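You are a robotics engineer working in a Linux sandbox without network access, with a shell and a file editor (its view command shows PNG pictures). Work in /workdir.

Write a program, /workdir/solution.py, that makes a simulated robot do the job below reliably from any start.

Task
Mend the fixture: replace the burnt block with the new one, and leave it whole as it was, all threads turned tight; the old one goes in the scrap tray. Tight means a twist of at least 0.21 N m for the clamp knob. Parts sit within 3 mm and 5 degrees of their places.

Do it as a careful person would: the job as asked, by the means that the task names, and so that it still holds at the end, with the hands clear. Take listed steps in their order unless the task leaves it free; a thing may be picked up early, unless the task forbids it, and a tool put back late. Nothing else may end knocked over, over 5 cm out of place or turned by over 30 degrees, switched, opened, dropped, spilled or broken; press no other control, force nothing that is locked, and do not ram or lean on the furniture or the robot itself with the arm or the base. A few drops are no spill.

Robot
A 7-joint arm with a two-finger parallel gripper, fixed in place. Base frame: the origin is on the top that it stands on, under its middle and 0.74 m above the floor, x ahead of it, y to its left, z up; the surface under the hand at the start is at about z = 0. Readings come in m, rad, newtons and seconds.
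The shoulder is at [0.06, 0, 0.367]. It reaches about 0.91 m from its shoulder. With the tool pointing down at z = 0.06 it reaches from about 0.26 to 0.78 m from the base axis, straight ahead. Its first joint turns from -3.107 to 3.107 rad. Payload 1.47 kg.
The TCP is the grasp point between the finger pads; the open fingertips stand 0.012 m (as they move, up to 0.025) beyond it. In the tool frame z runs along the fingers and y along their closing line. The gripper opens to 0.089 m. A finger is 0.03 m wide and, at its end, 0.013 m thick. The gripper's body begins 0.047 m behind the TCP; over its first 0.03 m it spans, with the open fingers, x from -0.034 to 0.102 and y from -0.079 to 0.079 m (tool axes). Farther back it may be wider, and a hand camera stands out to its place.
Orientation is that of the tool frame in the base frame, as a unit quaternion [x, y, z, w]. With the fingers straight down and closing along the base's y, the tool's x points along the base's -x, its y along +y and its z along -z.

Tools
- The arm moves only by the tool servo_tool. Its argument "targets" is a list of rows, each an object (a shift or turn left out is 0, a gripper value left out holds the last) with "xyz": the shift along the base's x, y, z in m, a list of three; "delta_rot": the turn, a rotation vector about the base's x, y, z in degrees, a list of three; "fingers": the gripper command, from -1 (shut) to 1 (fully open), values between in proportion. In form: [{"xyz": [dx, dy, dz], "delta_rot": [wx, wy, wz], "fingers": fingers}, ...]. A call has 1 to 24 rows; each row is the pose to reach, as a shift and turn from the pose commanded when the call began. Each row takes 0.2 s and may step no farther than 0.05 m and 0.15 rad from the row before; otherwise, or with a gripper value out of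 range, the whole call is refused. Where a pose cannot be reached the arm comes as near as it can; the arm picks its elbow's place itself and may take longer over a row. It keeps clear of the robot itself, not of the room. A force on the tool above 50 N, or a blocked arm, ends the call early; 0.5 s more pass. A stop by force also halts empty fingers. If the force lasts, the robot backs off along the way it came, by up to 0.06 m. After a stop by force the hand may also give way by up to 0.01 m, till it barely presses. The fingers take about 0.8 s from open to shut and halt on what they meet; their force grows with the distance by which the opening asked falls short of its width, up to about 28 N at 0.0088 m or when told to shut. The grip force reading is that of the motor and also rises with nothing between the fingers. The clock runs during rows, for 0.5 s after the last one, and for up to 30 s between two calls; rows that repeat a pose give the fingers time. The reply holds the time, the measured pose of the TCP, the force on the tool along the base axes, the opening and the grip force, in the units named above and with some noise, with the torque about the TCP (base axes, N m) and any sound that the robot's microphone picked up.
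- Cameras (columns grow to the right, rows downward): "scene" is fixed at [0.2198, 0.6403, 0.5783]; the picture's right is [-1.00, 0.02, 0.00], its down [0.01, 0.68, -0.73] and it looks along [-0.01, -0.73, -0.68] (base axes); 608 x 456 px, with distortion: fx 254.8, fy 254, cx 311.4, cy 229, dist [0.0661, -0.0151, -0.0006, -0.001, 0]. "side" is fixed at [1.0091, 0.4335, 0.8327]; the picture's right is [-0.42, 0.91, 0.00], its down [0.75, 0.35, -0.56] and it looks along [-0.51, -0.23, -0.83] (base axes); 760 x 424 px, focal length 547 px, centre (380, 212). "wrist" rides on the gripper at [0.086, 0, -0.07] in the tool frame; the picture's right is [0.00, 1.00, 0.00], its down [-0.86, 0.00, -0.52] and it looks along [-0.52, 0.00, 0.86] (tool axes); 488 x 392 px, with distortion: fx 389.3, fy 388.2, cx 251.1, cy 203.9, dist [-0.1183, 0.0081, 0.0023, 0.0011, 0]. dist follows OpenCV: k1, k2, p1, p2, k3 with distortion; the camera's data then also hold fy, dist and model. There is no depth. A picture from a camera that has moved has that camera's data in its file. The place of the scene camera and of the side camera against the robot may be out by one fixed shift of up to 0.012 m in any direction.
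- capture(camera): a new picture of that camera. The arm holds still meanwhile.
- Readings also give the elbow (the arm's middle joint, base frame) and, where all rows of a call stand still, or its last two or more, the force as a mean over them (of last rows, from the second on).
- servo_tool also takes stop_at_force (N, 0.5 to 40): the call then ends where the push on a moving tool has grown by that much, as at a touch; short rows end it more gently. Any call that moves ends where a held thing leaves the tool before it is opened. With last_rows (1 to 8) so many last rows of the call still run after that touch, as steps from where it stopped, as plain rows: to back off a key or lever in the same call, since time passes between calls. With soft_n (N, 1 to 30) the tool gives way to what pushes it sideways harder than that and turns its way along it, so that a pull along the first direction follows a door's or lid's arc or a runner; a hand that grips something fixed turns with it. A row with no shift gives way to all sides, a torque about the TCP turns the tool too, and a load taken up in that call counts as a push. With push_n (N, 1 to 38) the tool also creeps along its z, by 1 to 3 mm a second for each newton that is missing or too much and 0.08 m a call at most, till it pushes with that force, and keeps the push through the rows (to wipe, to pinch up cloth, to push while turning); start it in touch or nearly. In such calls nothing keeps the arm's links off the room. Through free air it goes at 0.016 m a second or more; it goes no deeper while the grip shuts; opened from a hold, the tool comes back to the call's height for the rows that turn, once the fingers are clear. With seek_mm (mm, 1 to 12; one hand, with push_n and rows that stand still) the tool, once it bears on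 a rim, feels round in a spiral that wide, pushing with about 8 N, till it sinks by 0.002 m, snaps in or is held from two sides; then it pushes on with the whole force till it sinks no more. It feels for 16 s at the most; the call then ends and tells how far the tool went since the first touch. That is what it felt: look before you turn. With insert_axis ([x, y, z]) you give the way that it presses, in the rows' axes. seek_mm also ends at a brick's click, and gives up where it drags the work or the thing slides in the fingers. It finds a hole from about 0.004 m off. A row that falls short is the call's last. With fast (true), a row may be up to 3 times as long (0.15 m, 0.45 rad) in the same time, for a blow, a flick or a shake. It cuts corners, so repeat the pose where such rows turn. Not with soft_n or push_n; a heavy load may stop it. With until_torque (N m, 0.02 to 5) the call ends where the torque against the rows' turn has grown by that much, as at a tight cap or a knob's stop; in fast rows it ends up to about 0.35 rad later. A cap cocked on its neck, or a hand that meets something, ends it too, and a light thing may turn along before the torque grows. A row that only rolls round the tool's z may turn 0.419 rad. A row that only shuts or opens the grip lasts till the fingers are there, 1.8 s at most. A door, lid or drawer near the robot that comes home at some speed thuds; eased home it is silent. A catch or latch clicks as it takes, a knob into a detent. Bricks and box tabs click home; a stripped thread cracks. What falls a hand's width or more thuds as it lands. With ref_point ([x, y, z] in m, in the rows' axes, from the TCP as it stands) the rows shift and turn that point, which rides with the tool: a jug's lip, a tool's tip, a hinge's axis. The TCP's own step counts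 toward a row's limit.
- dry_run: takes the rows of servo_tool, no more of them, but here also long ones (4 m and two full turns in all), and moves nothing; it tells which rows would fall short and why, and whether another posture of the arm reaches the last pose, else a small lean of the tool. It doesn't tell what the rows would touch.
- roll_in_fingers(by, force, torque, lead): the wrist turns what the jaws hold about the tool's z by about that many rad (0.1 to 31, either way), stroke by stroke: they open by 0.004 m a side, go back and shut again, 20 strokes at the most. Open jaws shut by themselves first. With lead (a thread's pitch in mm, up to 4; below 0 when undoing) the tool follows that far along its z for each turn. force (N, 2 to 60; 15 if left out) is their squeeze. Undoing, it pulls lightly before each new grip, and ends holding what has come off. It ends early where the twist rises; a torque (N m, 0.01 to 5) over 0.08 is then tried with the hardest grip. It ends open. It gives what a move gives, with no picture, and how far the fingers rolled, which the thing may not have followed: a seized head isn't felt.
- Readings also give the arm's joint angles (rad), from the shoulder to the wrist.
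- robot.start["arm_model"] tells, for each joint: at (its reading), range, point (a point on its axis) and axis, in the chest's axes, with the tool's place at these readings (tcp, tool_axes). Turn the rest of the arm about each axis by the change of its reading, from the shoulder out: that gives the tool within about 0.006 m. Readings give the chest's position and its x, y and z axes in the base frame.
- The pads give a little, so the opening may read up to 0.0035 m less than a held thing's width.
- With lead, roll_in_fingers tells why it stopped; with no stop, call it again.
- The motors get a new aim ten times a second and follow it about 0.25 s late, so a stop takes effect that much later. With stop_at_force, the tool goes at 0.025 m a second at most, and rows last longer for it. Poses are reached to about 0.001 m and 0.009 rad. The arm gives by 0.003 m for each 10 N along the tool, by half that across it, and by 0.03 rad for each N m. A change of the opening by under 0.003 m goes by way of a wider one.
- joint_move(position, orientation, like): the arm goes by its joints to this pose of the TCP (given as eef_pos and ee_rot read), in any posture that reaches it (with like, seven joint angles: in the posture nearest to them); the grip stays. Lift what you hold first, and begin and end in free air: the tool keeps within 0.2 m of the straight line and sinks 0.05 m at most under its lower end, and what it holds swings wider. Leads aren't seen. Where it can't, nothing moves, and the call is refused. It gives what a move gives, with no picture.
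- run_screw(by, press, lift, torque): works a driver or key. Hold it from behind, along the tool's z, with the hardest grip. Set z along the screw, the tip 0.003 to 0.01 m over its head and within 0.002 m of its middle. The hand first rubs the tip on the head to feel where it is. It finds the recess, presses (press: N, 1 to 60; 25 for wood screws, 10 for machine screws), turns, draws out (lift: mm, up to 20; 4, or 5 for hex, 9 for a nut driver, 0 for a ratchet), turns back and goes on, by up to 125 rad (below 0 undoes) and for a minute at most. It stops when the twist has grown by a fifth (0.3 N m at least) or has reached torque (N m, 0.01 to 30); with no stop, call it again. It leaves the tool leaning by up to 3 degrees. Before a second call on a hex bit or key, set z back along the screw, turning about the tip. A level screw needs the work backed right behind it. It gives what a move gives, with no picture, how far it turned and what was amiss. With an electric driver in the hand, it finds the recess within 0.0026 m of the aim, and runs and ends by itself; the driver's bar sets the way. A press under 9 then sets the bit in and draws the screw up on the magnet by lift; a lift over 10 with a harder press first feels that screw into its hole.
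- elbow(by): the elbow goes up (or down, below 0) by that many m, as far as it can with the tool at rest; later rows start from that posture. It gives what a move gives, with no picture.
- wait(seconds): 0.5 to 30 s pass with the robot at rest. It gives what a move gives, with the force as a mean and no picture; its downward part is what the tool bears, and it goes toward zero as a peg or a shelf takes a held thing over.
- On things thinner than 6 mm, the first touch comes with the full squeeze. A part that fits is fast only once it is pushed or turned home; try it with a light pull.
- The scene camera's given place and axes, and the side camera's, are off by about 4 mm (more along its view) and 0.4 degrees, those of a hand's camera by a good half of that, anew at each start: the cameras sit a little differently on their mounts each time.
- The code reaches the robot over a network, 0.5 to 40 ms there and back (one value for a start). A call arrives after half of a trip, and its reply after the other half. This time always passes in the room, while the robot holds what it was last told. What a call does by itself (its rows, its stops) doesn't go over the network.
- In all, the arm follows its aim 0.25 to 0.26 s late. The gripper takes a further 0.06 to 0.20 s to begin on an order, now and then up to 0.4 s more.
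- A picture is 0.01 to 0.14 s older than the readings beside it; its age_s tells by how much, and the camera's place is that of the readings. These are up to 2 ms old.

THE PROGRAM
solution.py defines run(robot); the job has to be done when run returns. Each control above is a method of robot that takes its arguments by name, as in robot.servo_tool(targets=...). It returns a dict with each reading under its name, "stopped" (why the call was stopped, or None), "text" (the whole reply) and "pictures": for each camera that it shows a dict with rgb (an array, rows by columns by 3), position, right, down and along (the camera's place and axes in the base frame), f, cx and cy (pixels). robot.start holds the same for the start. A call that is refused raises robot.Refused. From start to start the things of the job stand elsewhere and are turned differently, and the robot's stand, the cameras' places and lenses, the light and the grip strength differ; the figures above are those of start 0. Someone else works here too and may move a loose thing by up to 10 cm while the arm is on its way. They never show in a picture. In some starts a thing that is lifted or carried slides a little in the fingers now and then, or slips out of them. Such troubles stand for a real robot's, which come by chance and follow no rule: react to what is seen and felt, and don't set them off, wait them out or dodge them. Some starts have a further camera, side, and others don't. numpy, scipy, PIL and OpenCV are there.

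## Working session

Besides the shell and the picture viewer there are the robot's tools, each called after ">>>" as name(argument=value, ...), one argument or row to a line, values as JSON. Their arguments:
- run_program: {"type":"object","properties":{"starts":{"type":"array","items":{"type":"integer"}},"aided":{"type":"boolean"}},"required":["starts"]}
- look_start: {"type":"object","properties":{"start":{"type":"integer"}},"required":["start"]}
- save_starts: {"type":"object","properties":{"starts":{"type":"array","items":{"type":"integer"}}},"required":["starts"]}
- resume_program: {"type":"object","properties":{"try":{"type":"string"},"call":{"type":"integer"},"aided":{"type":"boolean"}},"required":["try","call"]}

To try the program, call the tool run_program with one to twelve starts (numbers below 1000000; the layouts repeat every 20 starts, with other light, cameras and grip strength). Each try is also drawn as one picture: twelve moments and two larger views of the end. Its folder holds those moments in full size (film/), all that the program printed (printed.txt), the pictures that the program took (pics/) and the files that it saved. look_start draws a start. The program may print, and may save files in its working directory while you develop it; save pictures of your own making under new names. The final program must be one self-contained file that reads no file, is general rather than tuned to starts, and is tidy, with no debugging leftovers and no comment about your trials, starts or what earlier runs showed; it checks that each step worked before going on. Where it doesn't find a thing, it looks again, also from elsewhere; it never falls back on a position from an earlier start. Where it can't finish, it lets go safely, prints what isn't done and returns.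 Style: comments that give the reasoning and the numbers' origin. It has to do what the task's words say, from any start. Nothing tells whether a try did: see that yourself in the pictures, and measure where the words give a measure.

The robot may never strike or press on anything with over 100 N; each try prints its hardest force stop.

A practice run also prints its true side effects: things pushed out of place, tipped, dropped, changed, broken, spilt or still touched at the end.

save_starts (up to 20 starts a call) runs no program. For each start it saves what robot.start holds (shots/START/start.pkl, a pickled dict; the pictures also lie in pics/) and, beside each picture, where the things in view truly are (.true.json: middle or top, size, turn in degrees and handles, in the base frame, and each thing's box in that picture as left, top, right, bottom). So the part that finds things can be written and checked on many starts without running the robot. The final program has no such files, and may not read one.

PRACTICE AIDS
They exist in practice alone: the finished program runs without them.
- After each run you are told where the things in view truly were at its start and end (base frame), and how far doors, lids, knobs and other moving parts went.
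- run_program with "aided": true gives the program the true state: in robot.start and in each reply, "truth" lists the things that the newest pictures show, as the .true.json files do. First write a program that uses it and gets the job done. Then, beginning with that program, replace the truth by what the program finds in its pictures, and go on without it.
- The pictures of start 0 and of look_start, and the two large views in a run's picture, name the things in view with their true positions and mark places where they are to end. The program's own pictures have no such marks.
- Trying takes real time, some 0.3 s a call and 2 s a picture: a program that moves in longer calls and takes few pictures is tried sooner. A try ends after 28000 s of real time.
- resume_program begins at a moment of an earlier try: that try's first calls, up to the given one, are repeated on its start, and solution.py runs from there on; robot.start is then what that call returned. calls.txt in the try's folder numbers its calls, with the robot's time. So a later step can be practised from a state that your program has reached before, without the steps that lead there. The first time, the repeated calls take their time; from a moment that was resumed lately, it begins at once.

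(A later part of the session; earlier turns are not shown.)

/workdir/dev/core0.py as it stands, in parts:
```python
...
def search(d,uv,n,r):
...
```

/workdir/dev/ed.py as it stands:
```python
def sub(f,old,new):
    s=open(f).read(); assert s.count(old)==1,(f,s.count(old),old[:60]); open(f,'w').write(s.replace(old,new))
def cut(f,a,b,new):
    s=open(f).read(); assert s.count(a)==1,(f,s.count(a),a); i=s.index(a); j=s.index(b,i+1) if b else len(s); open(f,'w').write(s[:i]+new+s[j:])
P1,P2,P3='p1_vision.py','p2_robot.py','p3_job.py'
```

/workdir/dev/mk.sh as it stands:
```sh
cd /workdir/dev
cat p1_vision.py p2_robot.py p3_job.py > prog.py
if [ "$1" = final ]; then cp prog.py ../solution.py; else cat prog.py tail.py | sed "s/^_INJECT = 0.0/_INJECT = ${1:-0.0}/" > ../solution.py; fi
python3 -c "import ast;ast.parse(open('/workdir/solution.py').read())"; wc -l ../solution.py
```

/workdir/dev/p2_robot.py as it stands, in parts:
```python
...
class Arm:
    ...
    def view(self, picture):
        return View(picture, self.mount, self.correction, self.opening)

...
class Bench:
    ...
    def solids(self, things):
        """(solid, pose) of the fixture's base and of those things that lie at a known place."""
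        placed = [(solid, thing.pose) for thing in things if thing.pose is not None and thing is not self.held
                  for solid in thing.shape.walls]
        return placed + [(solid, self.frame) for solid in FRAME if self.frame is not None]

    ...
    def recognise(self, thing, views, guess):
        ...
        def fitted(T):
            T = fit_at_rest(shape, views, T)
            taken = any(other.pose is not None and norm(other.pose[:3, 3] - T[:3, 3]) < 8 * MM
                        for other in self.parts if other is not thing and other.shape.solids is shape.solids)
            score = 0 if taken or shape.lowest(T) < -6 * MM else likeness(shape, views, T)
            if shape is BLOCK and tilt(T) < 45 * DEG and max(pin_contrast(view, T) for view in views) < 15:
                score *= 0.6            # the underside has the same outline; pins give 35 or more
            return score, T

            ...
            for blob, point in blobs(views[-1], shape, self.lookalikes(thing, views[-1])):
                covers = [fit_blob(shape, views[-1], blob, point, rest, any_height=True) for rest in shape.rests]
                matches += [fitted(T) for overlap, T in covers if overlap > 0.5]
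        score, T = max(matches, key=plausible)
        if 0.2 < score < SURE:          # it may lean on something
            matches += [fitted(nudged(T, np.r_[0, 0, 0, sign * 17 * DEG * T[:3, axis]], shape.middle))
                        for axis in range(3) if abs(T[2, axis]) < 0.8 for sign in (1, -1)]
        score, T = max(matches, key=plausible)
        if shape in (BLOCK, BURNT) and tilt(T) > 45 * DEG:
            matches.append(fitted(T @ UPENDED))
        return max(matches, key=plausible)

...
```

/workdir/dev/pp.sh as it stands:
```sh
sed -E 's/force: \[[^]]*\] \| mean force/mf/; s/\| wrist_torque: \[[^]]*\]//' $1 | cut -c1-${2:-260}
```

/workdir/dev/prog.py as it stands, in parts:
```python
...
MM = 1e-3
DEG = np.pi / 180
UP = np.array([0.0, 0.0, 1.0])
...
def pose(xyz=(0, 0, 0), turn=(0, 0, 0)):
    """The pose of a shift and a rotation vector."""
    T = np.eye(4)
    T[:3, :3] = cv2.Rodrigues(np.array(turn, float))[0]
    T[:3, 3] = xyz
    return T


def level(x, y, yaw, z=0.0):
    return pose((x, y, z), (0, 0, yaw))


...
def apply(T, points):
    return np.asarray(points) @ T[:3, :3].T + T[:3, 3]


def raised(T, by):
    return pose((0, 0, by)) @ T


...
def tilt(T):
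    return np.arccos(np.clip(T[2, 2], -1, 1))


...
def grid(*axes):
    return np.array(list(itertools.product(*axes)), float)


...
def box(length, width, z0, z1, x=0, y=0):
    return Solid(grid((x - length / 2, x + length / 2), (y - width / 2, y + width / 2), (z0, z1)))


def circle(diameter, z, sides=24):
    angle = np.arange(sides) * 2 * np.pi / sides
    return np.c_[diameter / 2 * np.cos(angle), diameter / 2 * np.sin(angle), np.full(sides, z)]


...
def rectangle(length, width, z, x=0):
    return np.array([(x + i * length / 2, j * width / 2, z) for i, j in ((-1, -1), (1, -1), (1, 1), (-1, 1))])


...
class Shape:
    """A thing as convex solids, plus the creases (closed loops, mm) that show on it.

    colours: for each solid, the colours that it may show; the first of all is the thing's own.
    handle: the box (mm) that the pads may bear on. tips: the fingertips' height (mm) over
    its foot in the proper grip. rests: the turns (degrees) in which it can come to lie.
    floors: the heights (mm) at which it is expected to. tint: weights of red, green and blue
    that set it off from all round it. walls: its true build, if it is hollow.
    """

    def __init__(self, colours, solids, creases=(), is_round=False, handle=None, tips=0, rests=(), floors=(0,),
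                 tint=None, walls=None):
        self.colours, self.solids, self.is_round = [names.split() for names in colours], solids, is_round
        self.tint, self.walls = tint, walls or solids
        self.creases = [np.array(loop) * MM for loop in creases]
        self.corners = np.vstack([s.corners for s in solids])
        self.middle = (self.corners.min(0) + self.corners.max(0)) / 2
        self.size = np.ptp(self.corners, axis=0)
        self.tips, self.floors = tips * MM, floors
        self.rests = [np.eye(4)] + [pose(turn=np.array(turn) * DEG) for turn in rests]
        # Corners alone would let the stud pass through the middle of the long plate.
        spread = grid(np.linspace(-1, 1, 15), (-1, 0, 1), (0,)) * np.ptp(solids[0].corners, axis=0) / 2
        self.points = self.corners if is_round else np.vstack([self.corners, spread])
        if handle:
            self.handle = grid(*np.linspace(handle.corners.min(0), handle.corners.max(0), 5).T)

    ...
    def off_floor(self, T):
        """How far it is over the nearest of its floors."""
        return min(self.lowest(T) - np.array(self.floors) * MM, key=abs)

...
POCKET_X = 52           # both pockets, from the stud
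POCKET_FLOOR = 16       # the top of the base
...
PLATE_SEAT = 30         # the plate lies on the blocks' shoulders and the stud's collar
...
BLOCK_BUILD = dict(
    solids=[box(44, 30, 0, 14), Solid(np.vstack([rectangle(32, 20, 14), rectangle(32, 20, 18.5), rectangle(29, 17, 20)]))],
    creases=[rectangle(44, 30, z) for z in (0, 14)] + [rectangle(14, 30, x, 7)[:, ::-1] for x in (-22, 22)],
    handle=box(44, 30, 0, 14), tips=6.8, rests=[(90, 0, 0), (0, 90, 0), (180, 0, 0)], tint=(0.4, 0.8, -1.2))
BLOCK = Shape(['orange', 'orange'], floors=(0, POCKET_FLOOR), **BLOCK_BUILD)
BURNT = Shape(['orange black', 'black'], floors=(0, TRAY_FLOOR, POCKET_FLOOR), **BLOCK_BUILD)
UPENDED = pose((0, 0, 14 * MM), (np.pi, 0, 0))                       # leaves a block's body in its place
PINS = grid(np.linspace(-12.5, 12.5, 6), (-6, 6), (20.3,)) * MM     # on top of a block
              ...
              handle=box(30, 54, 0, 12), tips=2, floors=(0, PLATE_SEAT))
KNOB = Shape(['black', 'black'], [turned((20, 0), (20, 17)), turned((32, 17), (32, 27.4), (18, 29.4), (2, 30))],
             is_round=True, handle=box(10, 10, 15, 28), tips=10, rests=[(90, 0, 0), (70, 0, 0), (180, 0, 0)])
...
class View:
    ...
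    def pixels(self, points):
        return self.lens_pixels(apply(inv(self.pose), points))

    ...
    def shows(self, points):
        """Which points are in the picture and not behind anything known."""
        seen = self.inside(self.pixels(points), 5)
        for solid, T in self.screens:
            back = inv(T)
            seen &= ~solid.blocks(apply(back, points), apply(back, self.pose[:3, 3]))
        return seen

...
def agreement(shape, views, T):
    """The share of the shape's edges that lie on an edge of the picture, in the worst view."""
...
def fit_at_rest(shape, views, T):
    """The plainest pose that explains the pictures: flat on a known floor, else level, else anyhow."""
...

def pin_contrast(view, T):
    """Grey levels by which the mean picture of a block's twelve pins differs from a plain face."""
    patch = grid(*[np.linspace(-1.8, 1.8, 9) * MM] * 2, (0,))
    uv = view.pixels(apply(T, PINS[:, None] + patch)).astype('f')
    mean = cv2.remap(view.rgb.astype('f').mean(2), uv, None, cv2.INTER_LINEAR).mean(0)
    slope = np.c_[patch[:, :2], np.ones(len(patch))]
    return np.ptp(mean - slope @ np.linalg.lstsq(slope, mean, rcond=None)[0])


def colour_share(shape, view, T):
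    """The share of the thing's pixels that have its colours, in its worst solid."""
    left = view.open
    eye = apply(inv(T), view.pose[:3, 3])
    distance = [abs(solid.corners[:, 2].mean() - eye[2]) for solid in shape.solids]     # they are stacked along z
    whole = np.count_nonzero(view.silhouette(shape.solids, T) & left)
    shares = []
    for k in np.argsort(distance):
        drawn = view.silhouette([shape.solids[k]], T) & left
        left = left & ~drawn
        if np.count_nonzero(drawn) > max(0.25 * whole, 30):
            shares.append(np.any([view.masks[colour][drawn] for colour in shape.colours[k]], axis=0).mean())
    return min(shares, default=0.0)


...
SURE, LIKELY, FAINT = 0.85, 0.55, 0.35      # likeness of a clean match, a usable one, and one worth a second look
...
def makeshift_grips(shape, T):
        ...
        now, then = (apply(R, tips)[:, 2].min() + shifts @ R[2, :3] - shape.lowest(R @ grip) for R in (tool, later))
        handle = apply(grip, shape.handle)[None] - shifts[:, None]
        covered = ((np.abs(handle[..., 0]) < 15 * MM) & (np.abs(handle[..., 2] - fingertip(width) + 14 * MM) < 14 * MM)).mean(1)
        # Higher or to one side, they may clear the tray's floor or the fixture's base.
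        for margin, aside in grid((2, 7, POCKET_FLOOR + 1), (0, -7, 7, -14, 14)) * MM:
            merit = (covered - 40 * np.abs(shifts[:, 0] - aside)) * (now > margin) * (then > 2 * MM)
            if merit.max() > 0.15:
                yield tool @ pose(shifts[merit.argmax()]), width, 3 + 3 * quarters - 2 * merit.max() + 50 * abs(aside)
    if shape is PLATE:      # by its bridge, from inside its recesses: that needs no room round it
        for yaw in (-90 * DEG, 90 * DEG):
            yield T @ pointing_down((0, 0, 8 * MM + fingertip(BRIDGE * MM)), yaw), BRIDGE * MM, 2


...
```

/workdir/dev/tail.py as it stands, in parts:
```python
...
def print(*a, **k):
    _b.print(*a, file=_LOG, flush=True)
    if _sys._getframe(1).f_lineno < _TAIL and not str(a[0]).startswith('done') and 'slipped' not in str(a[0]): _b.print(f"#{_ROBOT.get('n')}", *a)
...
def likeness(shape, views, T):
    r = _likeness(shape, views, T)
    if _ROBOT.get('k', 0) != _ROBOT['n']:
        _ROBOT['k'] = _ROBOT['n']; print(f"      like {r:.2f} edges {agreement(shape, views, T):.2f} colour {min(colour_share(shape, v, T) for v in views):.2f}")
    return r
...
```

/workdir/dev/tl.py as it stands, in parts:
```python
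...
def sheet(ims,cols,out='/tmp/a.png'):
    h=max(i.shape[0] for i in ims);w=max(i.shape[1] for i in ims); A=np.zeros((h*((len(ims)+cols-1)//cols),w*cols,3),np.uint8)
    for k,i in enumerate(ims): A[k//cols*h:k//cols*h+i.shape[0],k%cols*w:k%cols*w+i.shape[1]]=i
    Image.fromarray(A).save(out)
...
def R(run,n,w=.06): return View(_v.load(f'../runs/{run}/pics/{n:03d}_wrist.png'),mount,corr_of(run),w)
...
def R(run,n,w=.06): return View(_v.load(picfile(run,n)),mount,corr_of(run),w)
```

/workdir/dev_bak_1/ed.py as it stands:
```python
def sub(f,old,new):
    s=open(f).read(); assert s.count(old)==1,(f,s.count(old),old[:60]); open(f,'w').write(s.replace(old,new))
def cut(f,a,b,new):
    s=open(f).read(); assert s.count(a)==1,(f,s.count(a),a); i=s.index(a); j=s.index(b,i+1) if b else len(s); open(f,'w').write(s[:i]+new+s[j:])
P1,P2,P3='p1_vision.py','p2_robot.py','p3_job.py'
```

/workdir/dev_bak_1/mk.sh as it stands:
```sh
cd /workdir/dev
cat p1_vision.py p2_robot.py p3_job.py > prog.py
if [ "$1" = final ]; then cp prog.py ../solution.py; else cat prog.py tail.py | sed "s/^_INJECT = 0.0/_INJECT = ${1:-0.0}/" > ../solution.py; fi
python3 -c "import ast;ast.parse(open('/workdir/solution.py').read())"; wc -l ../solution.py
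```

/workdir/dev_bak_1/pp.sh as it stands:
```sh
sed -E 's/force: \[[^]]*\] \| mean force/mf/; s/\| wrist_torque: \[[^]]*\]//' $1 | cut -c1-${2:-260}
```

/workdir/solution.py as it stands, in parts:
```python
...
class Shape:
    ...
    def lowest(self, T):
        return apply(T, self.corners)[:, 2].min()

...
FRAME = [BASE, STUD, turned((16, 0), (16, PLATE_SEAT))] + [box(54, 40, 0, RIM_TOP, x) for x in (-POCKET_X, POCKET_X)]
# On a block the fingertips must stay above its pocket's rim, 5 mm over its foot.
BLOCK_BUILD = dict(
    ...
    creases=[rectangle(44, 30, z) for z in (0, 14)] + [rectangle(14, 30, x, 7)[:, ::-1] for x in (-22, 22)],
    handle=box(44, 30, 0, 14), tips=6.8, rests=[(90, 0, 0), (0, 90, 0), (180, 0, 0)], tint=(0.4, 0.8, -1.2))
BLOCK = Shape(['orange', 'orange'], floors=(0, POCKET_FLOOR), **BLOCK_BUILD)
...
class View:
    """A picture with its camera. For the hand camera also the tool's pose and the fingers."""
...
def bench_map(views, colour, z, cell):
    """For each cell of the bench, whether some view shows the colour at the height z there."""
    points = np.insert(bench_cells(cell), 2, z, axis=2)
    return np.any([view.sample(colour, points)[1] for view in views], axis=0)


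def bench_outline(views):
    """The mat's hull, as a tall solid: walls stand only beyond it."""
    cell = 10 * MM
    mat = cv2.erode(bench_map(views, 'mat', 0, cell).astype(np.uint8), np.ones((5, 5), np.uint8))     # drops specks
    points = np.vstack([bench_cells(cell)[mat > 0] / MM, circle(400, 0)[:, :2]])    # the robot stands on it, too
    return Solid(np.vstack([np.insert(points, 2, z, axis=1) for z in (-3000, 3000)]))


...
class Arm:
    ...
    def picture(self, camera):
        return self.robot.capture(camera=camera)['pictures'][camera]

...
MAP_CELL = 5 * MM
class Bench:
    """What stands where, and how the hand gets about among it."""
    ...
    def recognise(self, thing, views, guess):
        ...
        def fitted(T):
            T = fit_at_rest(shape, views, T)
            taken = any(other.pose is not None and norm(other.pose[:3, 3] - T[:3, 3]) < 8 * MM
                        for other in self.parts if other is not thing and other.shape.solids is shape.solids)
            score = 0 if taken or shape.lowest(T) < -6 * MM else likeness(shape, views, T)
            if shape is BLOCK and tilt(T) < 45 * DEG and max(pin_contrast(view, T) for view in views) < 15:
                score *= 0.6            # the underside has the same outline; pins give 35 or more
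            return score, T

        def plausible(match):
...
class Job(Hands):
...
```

View /tmp/a.png

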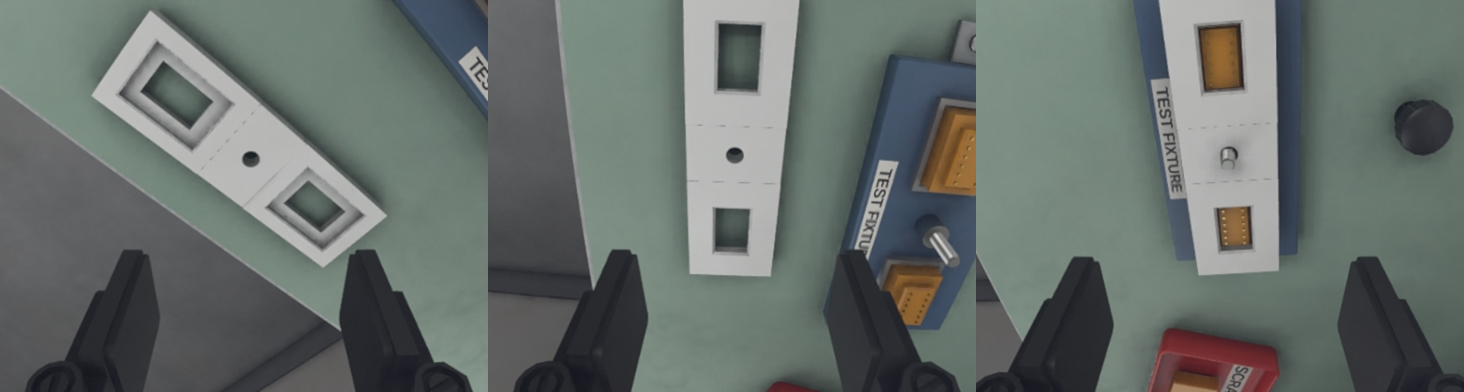

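```bash
cd /workdir/dev; grep -A3 "survey" ../runs/022_start51/log.txt | cut -c1-220; grep "recognise. \(knob\|burnt\|new\)" ../runs/022_start51/log.txt | awk -F'#' '$2+0<229' | cut -c1-110 | tail -12 | grep -v "^$" | tail -12;  grep "recognise. knob" ../runs/022_start51/log.txt | awk -F'#' '$2+0<229' | tail -1; python3 - <<'E'
from ed import *
sub(P1,"""    that set it off from all round it. walls: its true build, if it is hollow.
    \"\"\"

    def __init__(self, colours, solids, creases=(), is_round=False, handle=None, tips=0, rests=(), floors=(0,),
                 tint=None, walls=None):
""","""    that set it off from all round it. walls: its true build, if it is hollow. marks: patches
    (mm) on its top that look alike, and tell the top from the underside.
    \"\"\"

    def __init__(self, colours, solids, creases=(), is_round=False, handle=None, tips=0, rests=(), floors=(0,),
                 tint=None, walls=None, marks=()):
""")
sub(P1,"""        self.tint, self.walls = tint, walls or solids
""","""        self.tint, self.walls, self.marks = tint, walls or solids, np.array(marks) * MM
        self.upended = pose((0, 0, solids[0].corners[:, 2].max()), (np.pi, 0, 0))   # leaves its body in place
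""")
sub(P1,"""BLOCK = Shape(['orange', 'orange'], floors=(0, POCKET_FLOOR), **BLOCK_BUILD)
""","""PATCH = grid(*[np.linspace(-1, 1, 9)] * 2, (0,))
PINS = [centre + 1.8 * PATCH for centre in grid(np.linspace(-12.5, 12.5, 6), (-6, 6), (20.3,))]
BLOCK = Shape(['orange', 'orange'], floors=(0, POCKET_FLOOR), marks=PINS, **BLOCK_BUILD)
""")
cut(P1,"UPENDED = ","KNOB = Shape","""RECESS_SIDES = [((x, 18, 12) + 4 * PATCH) * (1, side, 1) for x in (-66, -52, -38, 38, 52, 66) for side in (-1, 1)]
PLATE = Shape(['white'], [box(174, 54, 0, 12)],
              [loop for z in (0, 12) for loop in (rectangle(174, 54, z), circle(9.8, z))]
              + [rectangle(33, 21, z, x) for x in (-POCKET_X, POCKET_X) for z in (0, 7)],
              handle=box(30, 54, 0, 12), tips=2, floors=(0, PLATE_SEAT), marks=RECESS_SIDES)
""")
cut(P1,"def pin_contrast","def colour_share",'''def looks_plain(shape, view, T):
    """Whether a plain face shows where the shape's marks should be. In their mean picture, less any
    even slope, true marks span 25 grey levels or more, and a plain face under 10."""
    marks = [patch for patch in apply(T, shape.marks) if view.shows(patch[[0, -1]]).all()]
    if len(marks) < 3:
        return False
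    mean = cv2.remap(view.rgb.astype('f').mean(2), view.pixels(marks).astype('f'), None, cv2.INTER_LINEAR).mean(0)
    slope = PATCH + UP
    return np.ptp(mean - slope @ np.linalg.lstsq(slope, mean, rcond=None)[0]) < 15


''')
sub(P2,"""            if shape is BLOCK and tilt(T) < 45 * DEG and max(pin_contrast(view, T) for view in views) < 15:
                score *= 0.6            # the underside has the same outline; pins give 35 or more
""","""            if shape.marks.size and tilt(T) < 45 * DEG and all(looks_plain(shape, view, T) for view in views):
                score *= 0.6            # it is the underside, which has the same outline
""")
sub(P2,"""        if shape in (BLOCK, BURNT) and tilt(T) > 45 * DEG:
            matches.append(fitted(T @ UPENDED))
""","""        if shape in (BLOCK, BURNT, PLATE) and (tilt(T) > 45 * DEG or 0.2 < score < SURE):
            matches.append(fitted(T @ shape.upended))
""")
sub(P3,"    if shape is PLATE:      # by","    if shape is PLATE and tilt(T) < 50 * DEG:       # by")
E
bash mk.sh; cat > t9.py <<'E'
from tl import *
def relief(shape, view, T):
    marks = [patch for patch in apply(T, shape.marks) if view.shows(patch[[0, -1]]).all()]
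    if len(marks) < 3: return -1
    mean = cv2.remap(view.rgb.astype('f').mean(2), view.pixels(marks).astype('f'), None, cv2.INTER_LINEAR).mean(0)
    slope = PATCH + UP
    return np.ptp(mean - slope @ np.linalg.lstsq(slope, mean, rcond=None)[0])
for name,shape in (('guide plate',PLATE),('new block',BLOCK),('sound block',BLOCK)):
  out=[]
  for run in sorted(os.listdir('../runs')):
    f=f'../runs/{run}/log.txt'
    if not os.path.exists(f) or run<'015': continue
    for l in open(f):
        m=re.search(r'#(\d+) recognise1 '+name+r' ([\d.]+) \[(.*?)\] yaw (\S+) tilt (\S+)',l)
        if m and float(m[2])>.8 and float(m[5])<1:
            v=R(run,int(m[1])); p=np.array(eval(m[3]))*MM; T=level(*p[:2],float(m[4])*DEG,p[2])
            out.append((round(float(relief(shape,v,T)),1),run,m[1],'180' if 'truetilt 180' in l else '',round(agreement(shape,[v],T),2),round(agreement(shape,[v],T@shape.upended),2)))
  out.sort(); print(name,len(out)); [print(o) for o in out[:5]]; print(out[len(out)//2])
E
python3 t9.py
```

```text
 survey: frame [420.3, 250.0, -0.0] yaw -0.3 tilt 0.0  ERR [0.3, -0.0, -0.0] dyaw -0.3 truetilt 0 corr [ 0.2  0.2 -1.3] [-0.21  0.13  0.31] 
  leaflet [449.9, -64.4, 0.0] yaw -170.9 tilt 0.0 
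  tray [156.0, 300.6, 0.0] yaw 159.0 tilt 0.0 
  new [667.7, 137.6, 0.0] yaw 39.0 tilt 0.0 pocket -52
 #99 recognise1 knob 0.93 [423.2, 131.0, 0.0] yaw -65.7 tilt 0.0 ERR [0.2, 0.0, 0.0] dyaw -1.7 truetilt 0
 #126 recognise1 burnt block 0.90 [368.5, 249.8, 16.0] yaw -0.2 tilt 0.0 ERR [0.5, -0.2, 0.0] dyaw -0.2 trueti
 #144 recognise1 burnt block 0.00 [353.4, 256.3, 0.0] yaw -36.5 tilt 0.0 ERR [79.4, -27.7, 0.0] dyaw -35.5 tru
 #149 recognise1 burnt block 0.82 [275.9, 283.2, 14.9] yaw -1.1 tilt 180.0 ERR [1.9, -0.8, -5.1] dyaw -0.1 tru
 #151 recognise1 burnt block 0.89 [273.8, 284.7, 20.0] yaw -1.2 tilt 180.0 ERR [-0.2, 0.7, -0.0] dyaw -0.2 tru
 #151 recognise2 burnt block 0.77 [274.1, 284.5, 20.0] yaw -1.3 tilt 180.0 ERR [0.1, 0.5, -0.0] dyaw -0.3 true
 #174 recognise1 burnt block 0.77 [163.7, 302.1, 20.0] yaw 69.4 tilt 180.0 ERR [-0.3, -0.9, -4.0] dyaw -0.6 tr
 #176 recognise1 burnt block 0.86 [163.5, 303.3, 21.5] yaw 69.3 tilt 180.0 ERR [-0.5, 0.3, -2.5] dyaw -0.7 tru
 #176 recognise2 burnt block 0.78 [164.5, 303.3, 24.0] yaw 69.3 tilt 180.0 ERR [0.5, 0.3, -0.0] dyaw -0.7 true
 #182 recognise1 new block 0.96 [667.1, 130.6, -0.0] yaw 38.7 tilt 0.0 ERR [0.1, -0.4, -0.0] dyaw -0.3 truetil
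 #195 recognise1 new block 0.99 [659.6, 134.7, -0.0] yaw 36.9 tilt 0.0 ERR [-0.4, -0.3, -0.0] dyaw -0.1 trueti
 #211 recognise1 new block 1.00 [368.9, 249.6, 16.0] yaw -0.1 tilt 0.0 ERR [0.9, -0.4, 0.0] dyaw -0.1 truetilt
 #99 recognise1 knob 0.93 [423.2, 131.0, 0.0] yaw -65.7 tilt 0.0 ERR [0.2, 0.0, 0.0] dyaw -1.7 truetilt 0
1691 ../solution.py
guide plate 176
(0.7, '022_start51', '233', '180', np.float64(0.91), np.float64(0.89))
(0.7, '022_start51', '263', '180', np.float64(0.86), np.float64(0.85))
(26.5, '022_start53', '199', '', np.float64(0.92), np.float64(0.69))
(28.3, '022_start53', '211', '', np.float64(1.0), np.float64(0.83))
(29.2, '018_start46', '85', '', np.float64(0.99), np.float64(0.77))
(47.0, '018_start41', '167', '', np.float64(1.0), np.float64(0.81))
new block 88
(16.2, '018_start46', '188', '', np.float64(0.93), np.float64(0.92))
(16.4, '017_start1005', '118', '', np.float64(0.96), np.float64(0.95))
(16.4, '022_start55', '137', '', np.float64(1.0), np.float64(1.0))
(17.1, '016_start13', '157', '', np.float64(0.91), np.float64(0.9))
(17.1, '018_start41', '107', '', np.float64(0.9), np.float64(0.91))
(36.6, '015_start10', '139', '', np.float64(0.82), np.float64(0.82))
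sound block 34
(16.5, '017_start1005', '138', '', np.float64(0.88), np.float64(0.89))
(18.1, '016_start13', '160', '', np.float64(0.82), np.float64(0.8))
(20.7, '022_start52', '164', '', np.float64(0.65), np.float64(0.64))
(21.1, '018_start46', '238', '', np.float64(0.85), np.float64(0.85))
(21.2, '022_start53', '197', '', np.float64(0.87), np.float64(0.87))
(33.8, '015_start10', '141', '', np.float64(0.82), np.float64(0.83))
```

```bash
cd /workdir/dev; python3 - <<'E'
exec(open('t9.py').read().split('for name')[0])
rows=[]
for run in sorted(os.listdir('../runs')):
    f=f'../runs/{run}/log.txt'
    if not os.path.exists(f) or run<'013': continue
    for l in open(f):
        m=re.search(r'#(\d+) recognise1 (?:new|sound) block ([\d.]+) \[(.*?)\] yaw (\S+) tilt (\S+)',l)
        if m and float(m[2])>.35 and (float(m[2])<.8 or float(m[5])>45):
            v=R(run,int(m[1])); p=np.array(eval(m[3]))*MM; T=level(*p[:2],float(m[4])*DEG,p[2]-(0.014 if float(m[5])>135 else 0))
            T2=fit_at_rest(BLOCK,[v],raised(T,-BLOCK.off_floor(T)))
            print(run,m[1],m[2],'tilt',m[5],'true',l.split('truetilt')[-1].strip()[:4],'relief',round(relief(BLOCK,v,T),1),round(relief(BLOCK,v,T2),1))
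ims=[]
for run,n in (('018_start46',188),('017_start1005',118),('022_start55',137),('015_start10',139)):
    l=[l for l in open(f'../runs/{run}/log.txt') if f'#{n} recognise1' in l][0]; m=re.search(r'\[(.*?)\] yaw (\S+)',l); p=np.array(eval(m[1]))*MM; T=level(*p[:2],float(m[2])*DEG,p[2])
    v=R(run,n); im=cv2.resize(v.rgb,None,fx=4,fy=4,interpolation=cv2.INTER_CUBIC)
    for u in v.pixels(apply(T,BLOCK.marks.mean(1))): cv2.circle(im,tuple(int(a) for a in np.round((u+.5)*4-.5)),1,(255,0,255),-1)
    c=(v.pixels(apply(T,BLOCK.middle))*4).astype(int); ims.append(np.array(Image.fromarray(im).crop((c[0]-200,c[1]-220,c[0]+200,c[1]+200))))
sheet(ims,4)
E
```

```text
016_start13 114 0.76 tilt 0.0 true 0 relief 36.8 36.8
016_start13 117 0.64 tilt 0.0 true 0 relief 26.8 26.2
016_start19 124 0.79 tilt 0.0 true 0 relief 29.4 30.7
016_start19 146 0.72 tilt 0.0 true 0 relief 29.8 30.6
017_start1001 114 0.62 tilt 180.0 true #114 relief 14.6 21.6
018_start46 185 0.48 tilt 0.0 true 0 relief 13.6 13.5
018_start46 232 1.00 tilt 180.0 true 0 relief 12.9 12.8
018_start46 236 1.00 tilt 180.0 true 0 relief 14.8 15.1
022_start53 144 0.55 tilt 0.0 true 9 relief 18.2 18.6
```

View /tmp/a.png

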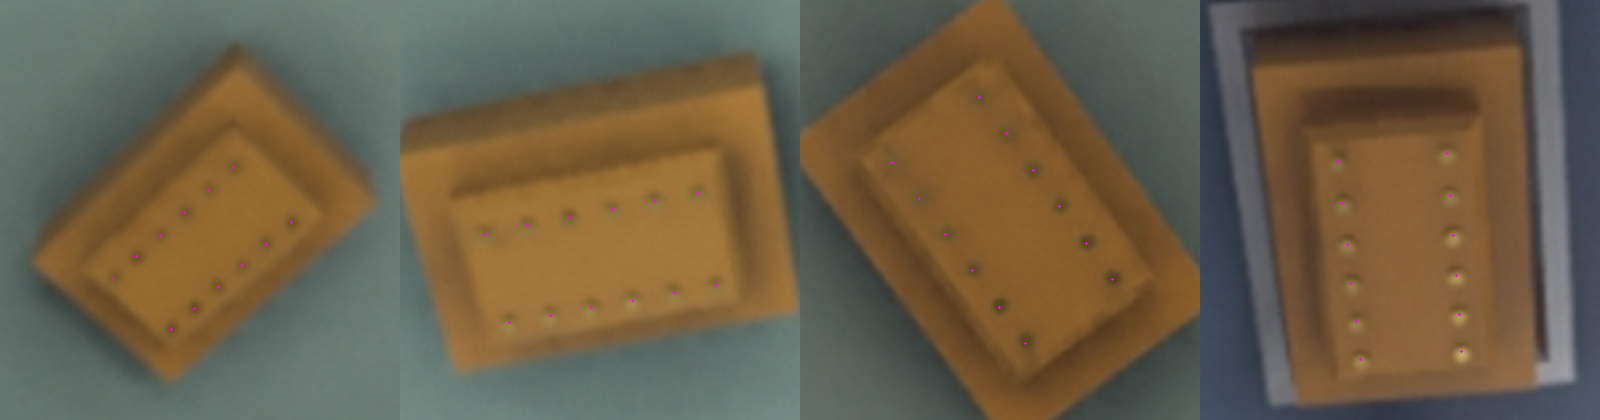

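```bash
cd /workdir/dev; grep -l "truetilt 1[78]" ../runs/*/log.txt ../runs/*/printed.txt; python3 - <<'E'
exec(open('t9.py').read().split('for name')[0])
ims=[]
for run in sorted(os.listdir('../runs')):
    f=f'../runs/{run}/log.txt'
    if not os.path.exists(f): continue
    for l in open(f):
        m=re.search(r'#(\d+) recognise1 (?:new|sound|burnt) block ([\d.]+) \[(.*?)\] yaw (\S+) tilt (\S+).*truetilt 1[78]\d',l)
        if m and float(m[2])>.5:
            v=R(run,int(m[1])); p=np.array(eval(m[3]))*MM; T=level(*p[:2],float(m[4])*DEG,p[2]-(0.02 if float(m[5])>135 else 0))
            print(run,m[1],m[2],m[5],round(relief(BLOCK,v,T),1))
            im=cv2.resize(v.rgb,None,fx=3,fy=3,interpolation=cv2.INTER_CUBIC)
            c=(v.pixels(apply(T,BLOCK.middle))*3).astype(int); ims.append(np.array(Image.fromarray(im).crop((c[0]-150,c[1]-150,c[0]+150,c[1]+150))))
sheet(ims[:10],5)
E
```

```text
../runs/014_start8/log.txt
../runs/015_start8/log.txt
../runs/018_start40/log.txt
../runs/018_start41/log.txt
../runs/021_start48/log.txt
../runs/022_start51/log.txt
../runs/022_start55/log.txt
../runs/022_start56/log.txt
../runs/012_start18/printed.txt
022_start51 149 0.82 180.0 0.7
022_start51 151 0.89 180.0 0.5
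022_start51 174 0.77 180.0 0.6
022_start51 176 0.86 180.0 0.7
022_start55 104 0.73 180.0 0.7
022_start55 106 0.73 180.0 0.7
```

View /tmp/a.png

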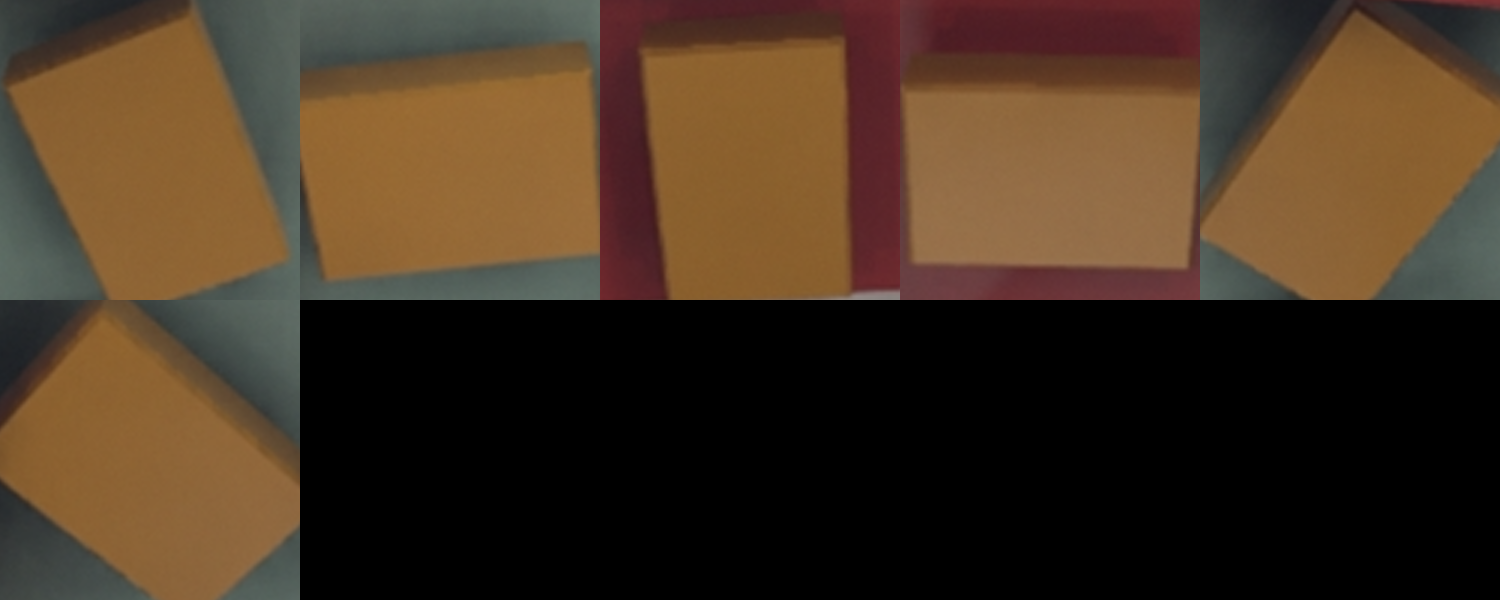

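```bash
cd /workdir/dev; python3 - <<'E'
from ed import *
cut(P1,"def looks_plain","def colour_share",'''def wrong_face(shape, views, T):
    """Top and underside have the same outline; says whether the pictures show the other one than T has up.
    In the mean picture of the marks, less any even slope, a top spans 13 grey levels or more, an underside 1."""
    upright = T[2, 2] > 0
    if not shape.marks.size or abs(T[2, 2]) < 0.7 or (shape is BURNT and upright):
        return False
    spans = []
    for view in views:
        marks = [patch for patch in apply(T, shape.marks * (1, 1, upright)) if view.shows(patch[[0, -1]]).all()]
        if len(marks) >= 3:
            mean = cv2.remap(view.rgb.astype('f').mean(2), view.pixels(marks).astype('f'), None, cv2.INTER_LINEAR).mean(0)
            slope = PATCH + UP
            spans.append(np.ptp(mean - slope @ np.linalg.lstsq(slope, mean, rcond=None)[0]))
    return bool(spans) and (max(spans) > 6) != upright


''')
sub(P1,"""PATCH = grid(*[np.linspace(-1, 1, 9)] * 2, (0,))
PINS = [centre + 1.8 * PATCH for centre in grid(np.linspace(-12.5, 12.5, 6), (-6, 6), (20.3,))]
BLOCK = Shape(['orange', 'orange'], floors=(0, POCKET_FLOOR), marks=PINS, **BLOCK_BUILD)
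""","""BLOCK = Shape(['orange', 'orange'], floors=(0, POCKET_FLOOR), **BLOCK_BUILD)
""")
sub(P1,"""# On a block the fingertips""","""PATCH = grid(*[np.linspace(-1, 1, 9)] * 2, (0,))
PINS = [centre + 1.8 * PATCH for centre in grid(np.linspace(-12.5, 12.5, 6), (-6, 6), (20.3,))]
# On a block the fingertips""")
sub(P1,"(180, 0, 0)], tint=(0.4, 0.8, -1.2))","(180, 0, 0)], tint=(0.4, 0.8, -1.2), marks=PINS)")
cut(P2,"""            score = 0 if taken""","""            return score, T
""","""            score = 0 if taken or shape.lowest(T) < -6 * MM else likeness(shape, views, T)
            score *= 0.6 if wrong_face(shape, views, T) else 1
""")
sub(P2,"        if shape in (BLOCK, BURNT, PLATE) and (","        if shape.marks.size and (")
open('tail.py','a').write('''_RESUME = None
if _RESUME:
    def _survey(self):
        r = _RESUME; self.frame = level(*r['frame']); self.arm.correction = pose(np.array(r['corr'][:3]) * MM, np.array(r['corr'][3:]) * DEG); self.pocket = r['pocket']
        self.overviews += [View(self.arm.picture(n)) for n in ('scene', 'side')]; self.outline = bench_outline(self.overviews)
        self.free |= bench_map(self.overviews, 'mat', 0, MAP_CELL)
        for n, p in r['things'].items(): getattr(self, n).pose = level(*p)
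    Bench.survey = _survey
    _steps = Job.steps
    Job.steps = lambda self: [s for k, s in enumerate(_steps(self)) if k == 0 or k >= _RESUME['step']]
''')
E
bash mk.sh; sed -i "s/^_RESUME = None/_RESUME = dict(frame=(.4203,.25,-.3*DEG), corr=(.2,.2,-1.3,-.21,.13,.31), pocket=-52, step=6, things=dict(leaflet=(.4499,-.0644,-170.9*DEG), tray=(.16,.29,160*DEG), knob=(.4232,.131,0), burnt=(.164,.303,1.2,.004), new=(.3685,.25,0,.016), sound=(.4723,.25,0,.016), plate=(.446,.319,0)))/" ../solution.py
```

```text
1705 ../solution.py
```

>>> resume_program(
  try="022_start51",
  call=229,
  aided=true,
)

```text
start 51: the program ran to its end; ended at 1148 s after 93 calls; force stops 3, the hardest at 70 N; side effects: none; picture: runs/023_start51/film.png
truly, at the start (base frame, m): block middle [0.472, 0.25, 0.026], turned -180.0 degrees; block middle [0.667, 0.131, 0.01], turned 39.0 degrees; guide plate middle [0.42, 0.25, 0.036], turned -180.0 degrees; clamp knob middle [0.42, 0.25, 0.057], turned -180.0 degrees; burnt block middle [0.368, 0.25, 0.026], turned -180.0 degrees; scrap top [0.16, 0.29, 0.004], turned 160.0 degrees; fixture leaflet middle [0.449, -0.062, 0.133], turned -171.0 degrees; exchange stand middle [0.585, 0.132, 0.005], turned -177.0 degrees
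truly, at the end (base frame, m): block middle [0.472, 0.25, 0.026], turned 180.0 degrees; block middle [0.667, 0.131, 0.01], turned 39.0 degrees; guide plate middle [0.42, 0.25, 0.036], turned -180.0 degrees; clamp knob middle [0.461, 0.126, 0.014], turned 155.0 degrees; burnt block middle [0.368, 0.25, 0.026], turned 180.0 degrees; scrap top [0.16, 0.29, 0.004], turned 160.0 degrees; fixture leaflet middle [0.449, -0.062, 0.133], turned -171.0 degrees; exchange stand middle [0.585, 0.132, 0.005], turned -177.0 degrees; scrap tray middle [0.16, 0.29, 0.014], turned 160.0 degrees
#72 the hand did not get to [0.449 0.126 0.047]: it fell short; trying again
#73 the hand did not get to [0.449 0.111 0.047]: it fell short; trying again
#74 the hand did not get to [0.464 0.111 0.047]: it fell short; trying again
#75 the hand did not get to [0.464 0.126 0.047]: it fell short; trying again
#76 the hand did not get to [0.419 0.111 0.047]: it fell short; trying again
#77 the hand did not get to [0.434 0.111 0.047]: it fell short; trying again
#78 the hand did not get to [0.479 0.111 0.047]: it fell short; trying again
#79 the hand did not get to [0.479 0.127 0.047]: it fell short; trying again
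#80 the hand did not get to [0.419 0.097 0.047]: it fell short; trying again
#81 the hand did not get to [0.434 0.097 0.047]: it fell short; trying again
#82 the hand did not get to [0.449 0.097 0.047]: it fell short; trying again
#83 the hand did not get to [0.404 0.097 0.047]: it fell short; trying again
#84 the hand did not get to [0.39  0.137 0.047]: it fell short; trying again
#85 the hand did not get to [0.494 0.112 0.047]: it fell short; trying again
#86 the hand did not get to [0.464 0.097 0.047]: it fell short; trying again
#86 Stopped, as it kept going wrong. Not done: put the knob on and tighten it.
#87 the hand did not get to [0.494 0.127 0.047]: it fell short; trying again
#88 the hand did not get to [0.435 0.152 0.047]: it fell short; trying again
#89 the hand did not get to [0.449 0.127 0.047]: it fell short; trying again
cpu 473 calls 93
```

```bash
cd /workdir; head -c 600 runs/023_start51/calls.txt; echo; grep -c . runs/023_start51/calls.txt; grep -n "force on the tool\b.*above\|50 N" runs/023_start51/log.txt | cut -c1-200; bash dev/pp.sh runs/023_start51/log.txt 400 | grep -v "like \|servo_tool {} .*mf" | sed -n '1,8p'; bash dev/pp.sh runs/023_start51/log.txt 400 | grep -v "like \|servo_tool {} .*mf" | sed -n '/#5[0-9] /,/#74/p'
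```

```text
1 1.1 s servo_tool
2 2.2 s servo_tool
3 4.0 s elbow
4 8.0 s servo_tool
5 8.9 s elbow
6 12.8 s joint_move
7 17.7 s servo_tool
8 17.7 s capture
9 21.9 s servo_tool
10 21.9 s capture
11 26.0 s servo_tool
12 26.1 s capture
13 30.2 s servo_tool
14 30.2 s capture
15 39.3 s servo_tool
16 39.3 s capture
17 43.5 s servo_tool
18 43.5 s capture
19 48.5 s servo_tool
20 48.5 s capture
21 52.6 s servo_tool
22 52.7 s capture
23 58.3 s servo_tool
24 58.3 s capture
25 59.9 s servo_tool
26 64.0 s servo_tool
27 65.8 s servo_tool
28 66.5 s servo_tool
29 132.6 s roll_in_fingers
30 133.5 s servo_tool
31 135.6 s ser
322
done: find the fixture, the new block and the tray
   #3 at [0.4503, 0.3163, 0.1375] [-1.792, -0.518, 2.452, 2.087, 0.504, 0.707, 1.213] lack 0.017
   #4 t=579.0 elbow {'by': 0.019901192077512616} [0.4511, 0.317, 0.1378] j7 1.31 force: [0.8, -0.2, -0.3]  | width: 0.0602 | grasp_force: 0.0
 #5 recognise1 guide plate 0.00 [446.0, 319.0, 0.0] yaw 0.0 tilt 0.0 ERR [26.0, 69.0, -30.0] dyaw 0.0 truetilt 0
   #6 at [0.4954, 0.2565, 0.3008] [-1.909, -0.19, 2.398, 1.943, 0.145, 1.065, 1.309] lack 0.003
   #9 at [0.496, 0.1167, 0.3683] [-2.035, 0.117, 2.332, 2.009, -0.086, 1.222, 2.423] lack 0.003
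   #11 at [0.4932, 0.1164, 0.3714] [-1.868, 0.176, 2.19, 2.021, -0.145, 1.222, 0.908] lack 0.005
   #12 t=592.9 elbow {'by': 0.008100006732444594} [0.4933, 0.1163, 0.3715] j7 0.91 force: [0.5, 0.2, 0.3]  | width: 0.0602 | grasp_force: 0.0
 #50 grip knob False [-0.1  0.1 44.9] pitch 0.1 ERR [1.4, 0.4, -12.8] dyaw 49.5 truetilt 172
   #51 at [0.4055, 0.115, 0.0591] [-2.321, -0.377, 2.756, 2.581, 0.611, 0.25, -0.806] lack 0.005
   #52 t=684.4 elbow {'by': 0.007628180386697323} [0.4054, 0.1149, 0.0593] j7 -0.64 force: [0.5, 0.3, -0.1]  | width: 0.0317 | grasp_force: 27.8
 #53 grip knob False [-0.1  0.1 44.9] pitch 0.1 ERR [1.4, 1.0, -12.6] dyaw 49.5 truetilt 172
 #55 let_go knob [405.3, 115.4, -8.0] yaw 29.6 tilt 0.7
   #58 at [0.4014, 0.1065, 0.1051] [-2.169, -0.185, 2.529, 2.649, 0.304, 0.354, -1.002] lack 0.005
   #59 t=694.0 elbow {'by': 0.0077134487251278} [0.4015, 0.1065, 0.1051] j7 -1.00 force: [-0.4, -0.3, -0.5]  | width: 0.051 | grasp_force: 0.0
 #60 recognise1 knob 1.00 [406.3, 116.3, 30.0] yaw 8.9 tilt 180.0 ERR [0.3, 0.3, 0.0] dyaw 27.9 truetilt 180
   #61 at [0.3962, 0.1187, 0.1168] [-1.943, -0.154, 2.334, 2.658, 0.3, 0.387, 0.318] lack 0.002
 #62 recognise1 knob 0.92 [406.5, 116.0, 30.0] yaw 9.2 tilt 180.0 ERR [0.5, -0.0, 0.0] dyaw 28.2 truetilt 180
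 #62 recognise2 knob 0.99 [406.4, 116.2, 30.0] yaw 10.1 tilt 180.0 ERR [0.4, 0.2, -0.0] dyaw 29.1 truetilt 180
   #64 at [0.4393, 0.1071, 0.0551] [-2.478, -0.784, 2.592, 1.925, 0.628, 1.236, -0.042] lack 0.016
   #65 t=709.5 elbow {'by': 0.01850151977155212} [0.4393, 0.1075, 0.0551] j7 0.09 force: [0.3, -0.9, 0.4]  | width: 0.051 | grasp_force: 0.1
 #66 close_on knob [406.3, 116.2, 29.4] yaw 10.1 tilt 180.0 ERR [0.3, 0.2, -0.6] dyaw 29.1 truetilt 180 lean [18. 30. -0.] twist 0.55 w 0.032
   #69 settled [-0.2  0.2  0. ] [-0.2  0.1  0.1]
   #72 t=735.7 servo_tool {} [0.4477, 0.1249, 0.0665] j7 -2.08 force: [-0.4, -0.5, -0.1]  | width: 0.0313 | grasp_force: 28.0 | out of reach, approached as far as the arm can: row 15 (row 15: joint 5 at its end (1 is at the shoulder); short by 0.002 m and 0.087 rad)
the hand did not get to [0.449 0.126 0.047]: it fell short; trying again
   #73 t=754.4 servo_tool {} [0.4478, 0.1238, 0.0651] j7 -1.93 force: [0.6, 0.5, -1.1]  | width: 0.0313 | grasp_force: 27.6 | out of reach, approached as far as the arm can: row 1 (row 1: joint 5 at its end (1 is at the shoulder); short by 0.023 m and 0.087 rad)
the hand did not get to [0.449 0.111 0.047]: it fell short; trying again
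   #74 t=773.1 servo_tool {} [0.4488, 0.1229, 0.0636] j7 -1.75 force: [-0.6, 0.2, -0.4]  | width: 0.0313 | grasp_force: 27.7 | out of reach, approached as far as the arm can: row 1 (row 1: joint 5 at its end (1 is at the shoulder); short by 0.024 m and 0.087 rad)
```

```bash
cd /workdir; python3 - <<'E'
import re,glob,numpy as np
for f in sorted(glob.glob('runs/01[5-9]*/log.txt')+glob.glob('runs/02[12]*/log.txt')):
    J=np.array([eval(m[1]) for m in re.finditer(r' at \[.*?\] (\[.*?\])',open(f).read())])
    m=np.abs(J).max(0)
    if m[0]>2.1 or m[2]>1.3 or m[4]>1.2: print(f[5:-8],m[[0,2,4,6]].round(1),'j6min',J[:,5].min())
E
grep -n "knob" runs/023_start51/log.txt | sed -n '1,9p' | cut -c1-170; grep -c " at \[" runs/022_start51/log.txt;  grep " at \[\|elbow\|joint_move" runs/022_start51/log.txt | cut -c1-120 | sed -n '1,22p'
```

```text
015_start8 [1.4 0.7 1.4 2.4] j6min 0.054
016_start19 [2.7 2.3 0.9 2.4] j6min 0.216
017_start1005 [1.9 2.6 1.  2.4] j6min 0.086
021_start43 [2.3 1.4 2.6 2.9] j6min -1.379
021_start48 [1.2 0.7 1.3 2.7] j6min 0.045
021_start50 [1.4 1.4 2.6 3. ] j6min -1.367
022_start51 [2.6 2.4 0.8 2.8] j6min -1.63
022_start54 [2.1 0.7 0.5 2.4] j6min -0.059
25: #27 recognise1 knob 0.00 [423.2, 131.0, 0.0] yaw 0.0 tilt 0.0 ERR [-45.8, -118.0, -37.0] dyaw 30.0 truetilt 180
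30: #32 recognise1 knob 0.62 [474.9, 261.0, 47.7] yaw 14.0 tilt 14.3 ERR [7.8, 8.8, 10.2] dyaw 44.0 truetilt 180
33: #34 recognise1 knob 0.59 [461.8, 260.2, 52.8] yaw 11.1 tilt 0.0 ERR [-7.2, 11.2, 15.8] dyaw 41.1 truetilt 180
34: #34 recognise2 knob 0.45 [465.6, 270.1, 57.9] yaw -6.0 tilt 90.0 ERR [-5.0, 6.2, 5.9] dyaw 24.0 truetilt 180
38: #37 recognise1 knob 0.76 [465.8, 259.4, 45.0] yaw 27.7 tilt 23.0 ERR [2.0, 7.7, 6.8] dyaw 57.7 truetilt 180
39: #37 recognise2 knob 0.80 [469.1, 249.0, 23.6] yaw 19.6 tilt 0.0 ERR [0.1, -0.0, -13.4] dyaw 49.6 truetilt 180
44: #41 close_on knob [466.2, 247.9, 24.4] yaw 19.6 tilt 7.8 ERR [-0.9, -0.3, -12.7] dyaw 49.6 truetilt 180 lean [ 1.  8. -0.] twist 0.05 w 0.032
49: #50 grip knob False [-0.1  0.1 44.9] pitch 0.1 ERR [1.4, 0.4, -12.8] dyaw 49.5 truetilt 172
53: #53 grip knob False [-0.1  0.1 44.9] pitch 0.1 ERR [1.4, 1.0, -12.6] dyaw 49.5 truetilt 172
80
   #2 at [0.4622, -0.0092, 0.3692] [1.536, 0.974, -2.044, 2.108, 0.829, 1.606, 2.407] lack 0.112
   #3 t=4.0 elbow {'by': 0.11527734765862474} [0.4622, -0.0092, 0.3688] j7 3.02 force: [-0.8, -0.2, -0.2] | wrist_torque
   #4 at [0.4449, 0.1391, 0.3711] [2.634, 0.323, -2.382, 2.145, 0.232, 1.244, 1.798] lack 0.005
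   #5 t=8.9 elbow {'by': 0.008440499777469853} [0.4449, 0.1391, 0.371] j7 1.85 force: [0.4, 0.7, 0.5] | wrist_torque: [-
   #6 t=12.8 joint_move {'position': [0.4449, 0.1391, 0.371], 'orientation': [-0.679, 0.734, -0.001, -0.001], 'like': [n
   #7 at [0.4281, 0.2438, 0.3702] [0.457, -0.124, 0.122, 2.053, 0.014, 1.206, 2.332] lack 0.001
   #9 at [0.4244, 0.2485, 0.369] [0.527, -0.12, 0.07, 2.053, 0.005, 1.208, 0.794] lack 0.002
   #11 at [0.426, 0.2453, 0.3716] [0.586, -0.126, 0.005, 2.051, -0.003, 1.213, -0.785] lack 0.001
   #13 at [0.4262, 0.2464, 0.369] [0.651, -0.12, -0.054, 2.053, -0.012, 1.206, -2.344] lack 0.001
   #15 at [0.392, 0.2908, 0.1693] [0.684, 0.169, 0.035, 2.339, -0.012, 0.635, -2.234] lack -0.0
   #17 at [0.3923, 0.2905, 0.1711] [0.801, 0.166, -0.08, 2.34, 0.016, 0.637, -0.686] lack 0.001
   #19 at [0.4478, 0.2098, 0.1707] [0.85, 0.176, -0.353, 2.34, 0.103, 0.639, 0.592] lack -0.0
   #21 at [0.4478, 0.2092, 0.1687] [1.056, 0.201, -0.557, 2.339, 0.173, 0.644, 2.124] lack 0.001
   #23 at [0.4162, 0.2581, 0.1583] [1.026, 0.209, -0.393, 2.349, 0.138, 0.607, 1.492] lack -0.0
   #26 at [0.4194, 0.2503, 0.106] [0.813, 0.333, -0.194, 2.361, 0.159, 0.457, -0.12] lack -0.001
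   #32 at [0.4268, 0.242, 0.1607] [-0.311, 0.298, 0.885, 2.337, -0.387, 0.653, -1.309] lack 0.008
   #33 t=142.3 elbow {'by': 0.011277142982590523} [0.4267, 0.2421, 0.1606] j7 -1.46 force: [-0.6, -0.5, 0.3] | wrist_tor
   #36 at [0.4204, 0.2503, 0.1139] [0.305, 0.319, 0.284, 2.36, -0.19, 0.482, 0.14] lack -0.002
   #47 at [0.4274, 0.2415, 0.1642] [-0.323, 0.288, 0.895, 2.339, -0.367, 0.654, -1.33] lack 0.006
   #48 t=229.2 elbow {'by': 0.00917896549946073} [0.4276, 0.2412, 0.1642] j7 -1.43 force: [0.8, 0.7, -0.4] | wrist_torqu
   #51 at [0.4205, 0.2496, 0.1117] [0.188, 0.34, 0.393, 2.358, -0.272, 0.485, 0.197] lack 0.004
   #52 t=235.4 elbow {'by': 0.007143707474684066} [0.4209, 0.2496, 0.112] j7 0.11 force: [0.4, -0.1, 0.2] | wrist_torque
```

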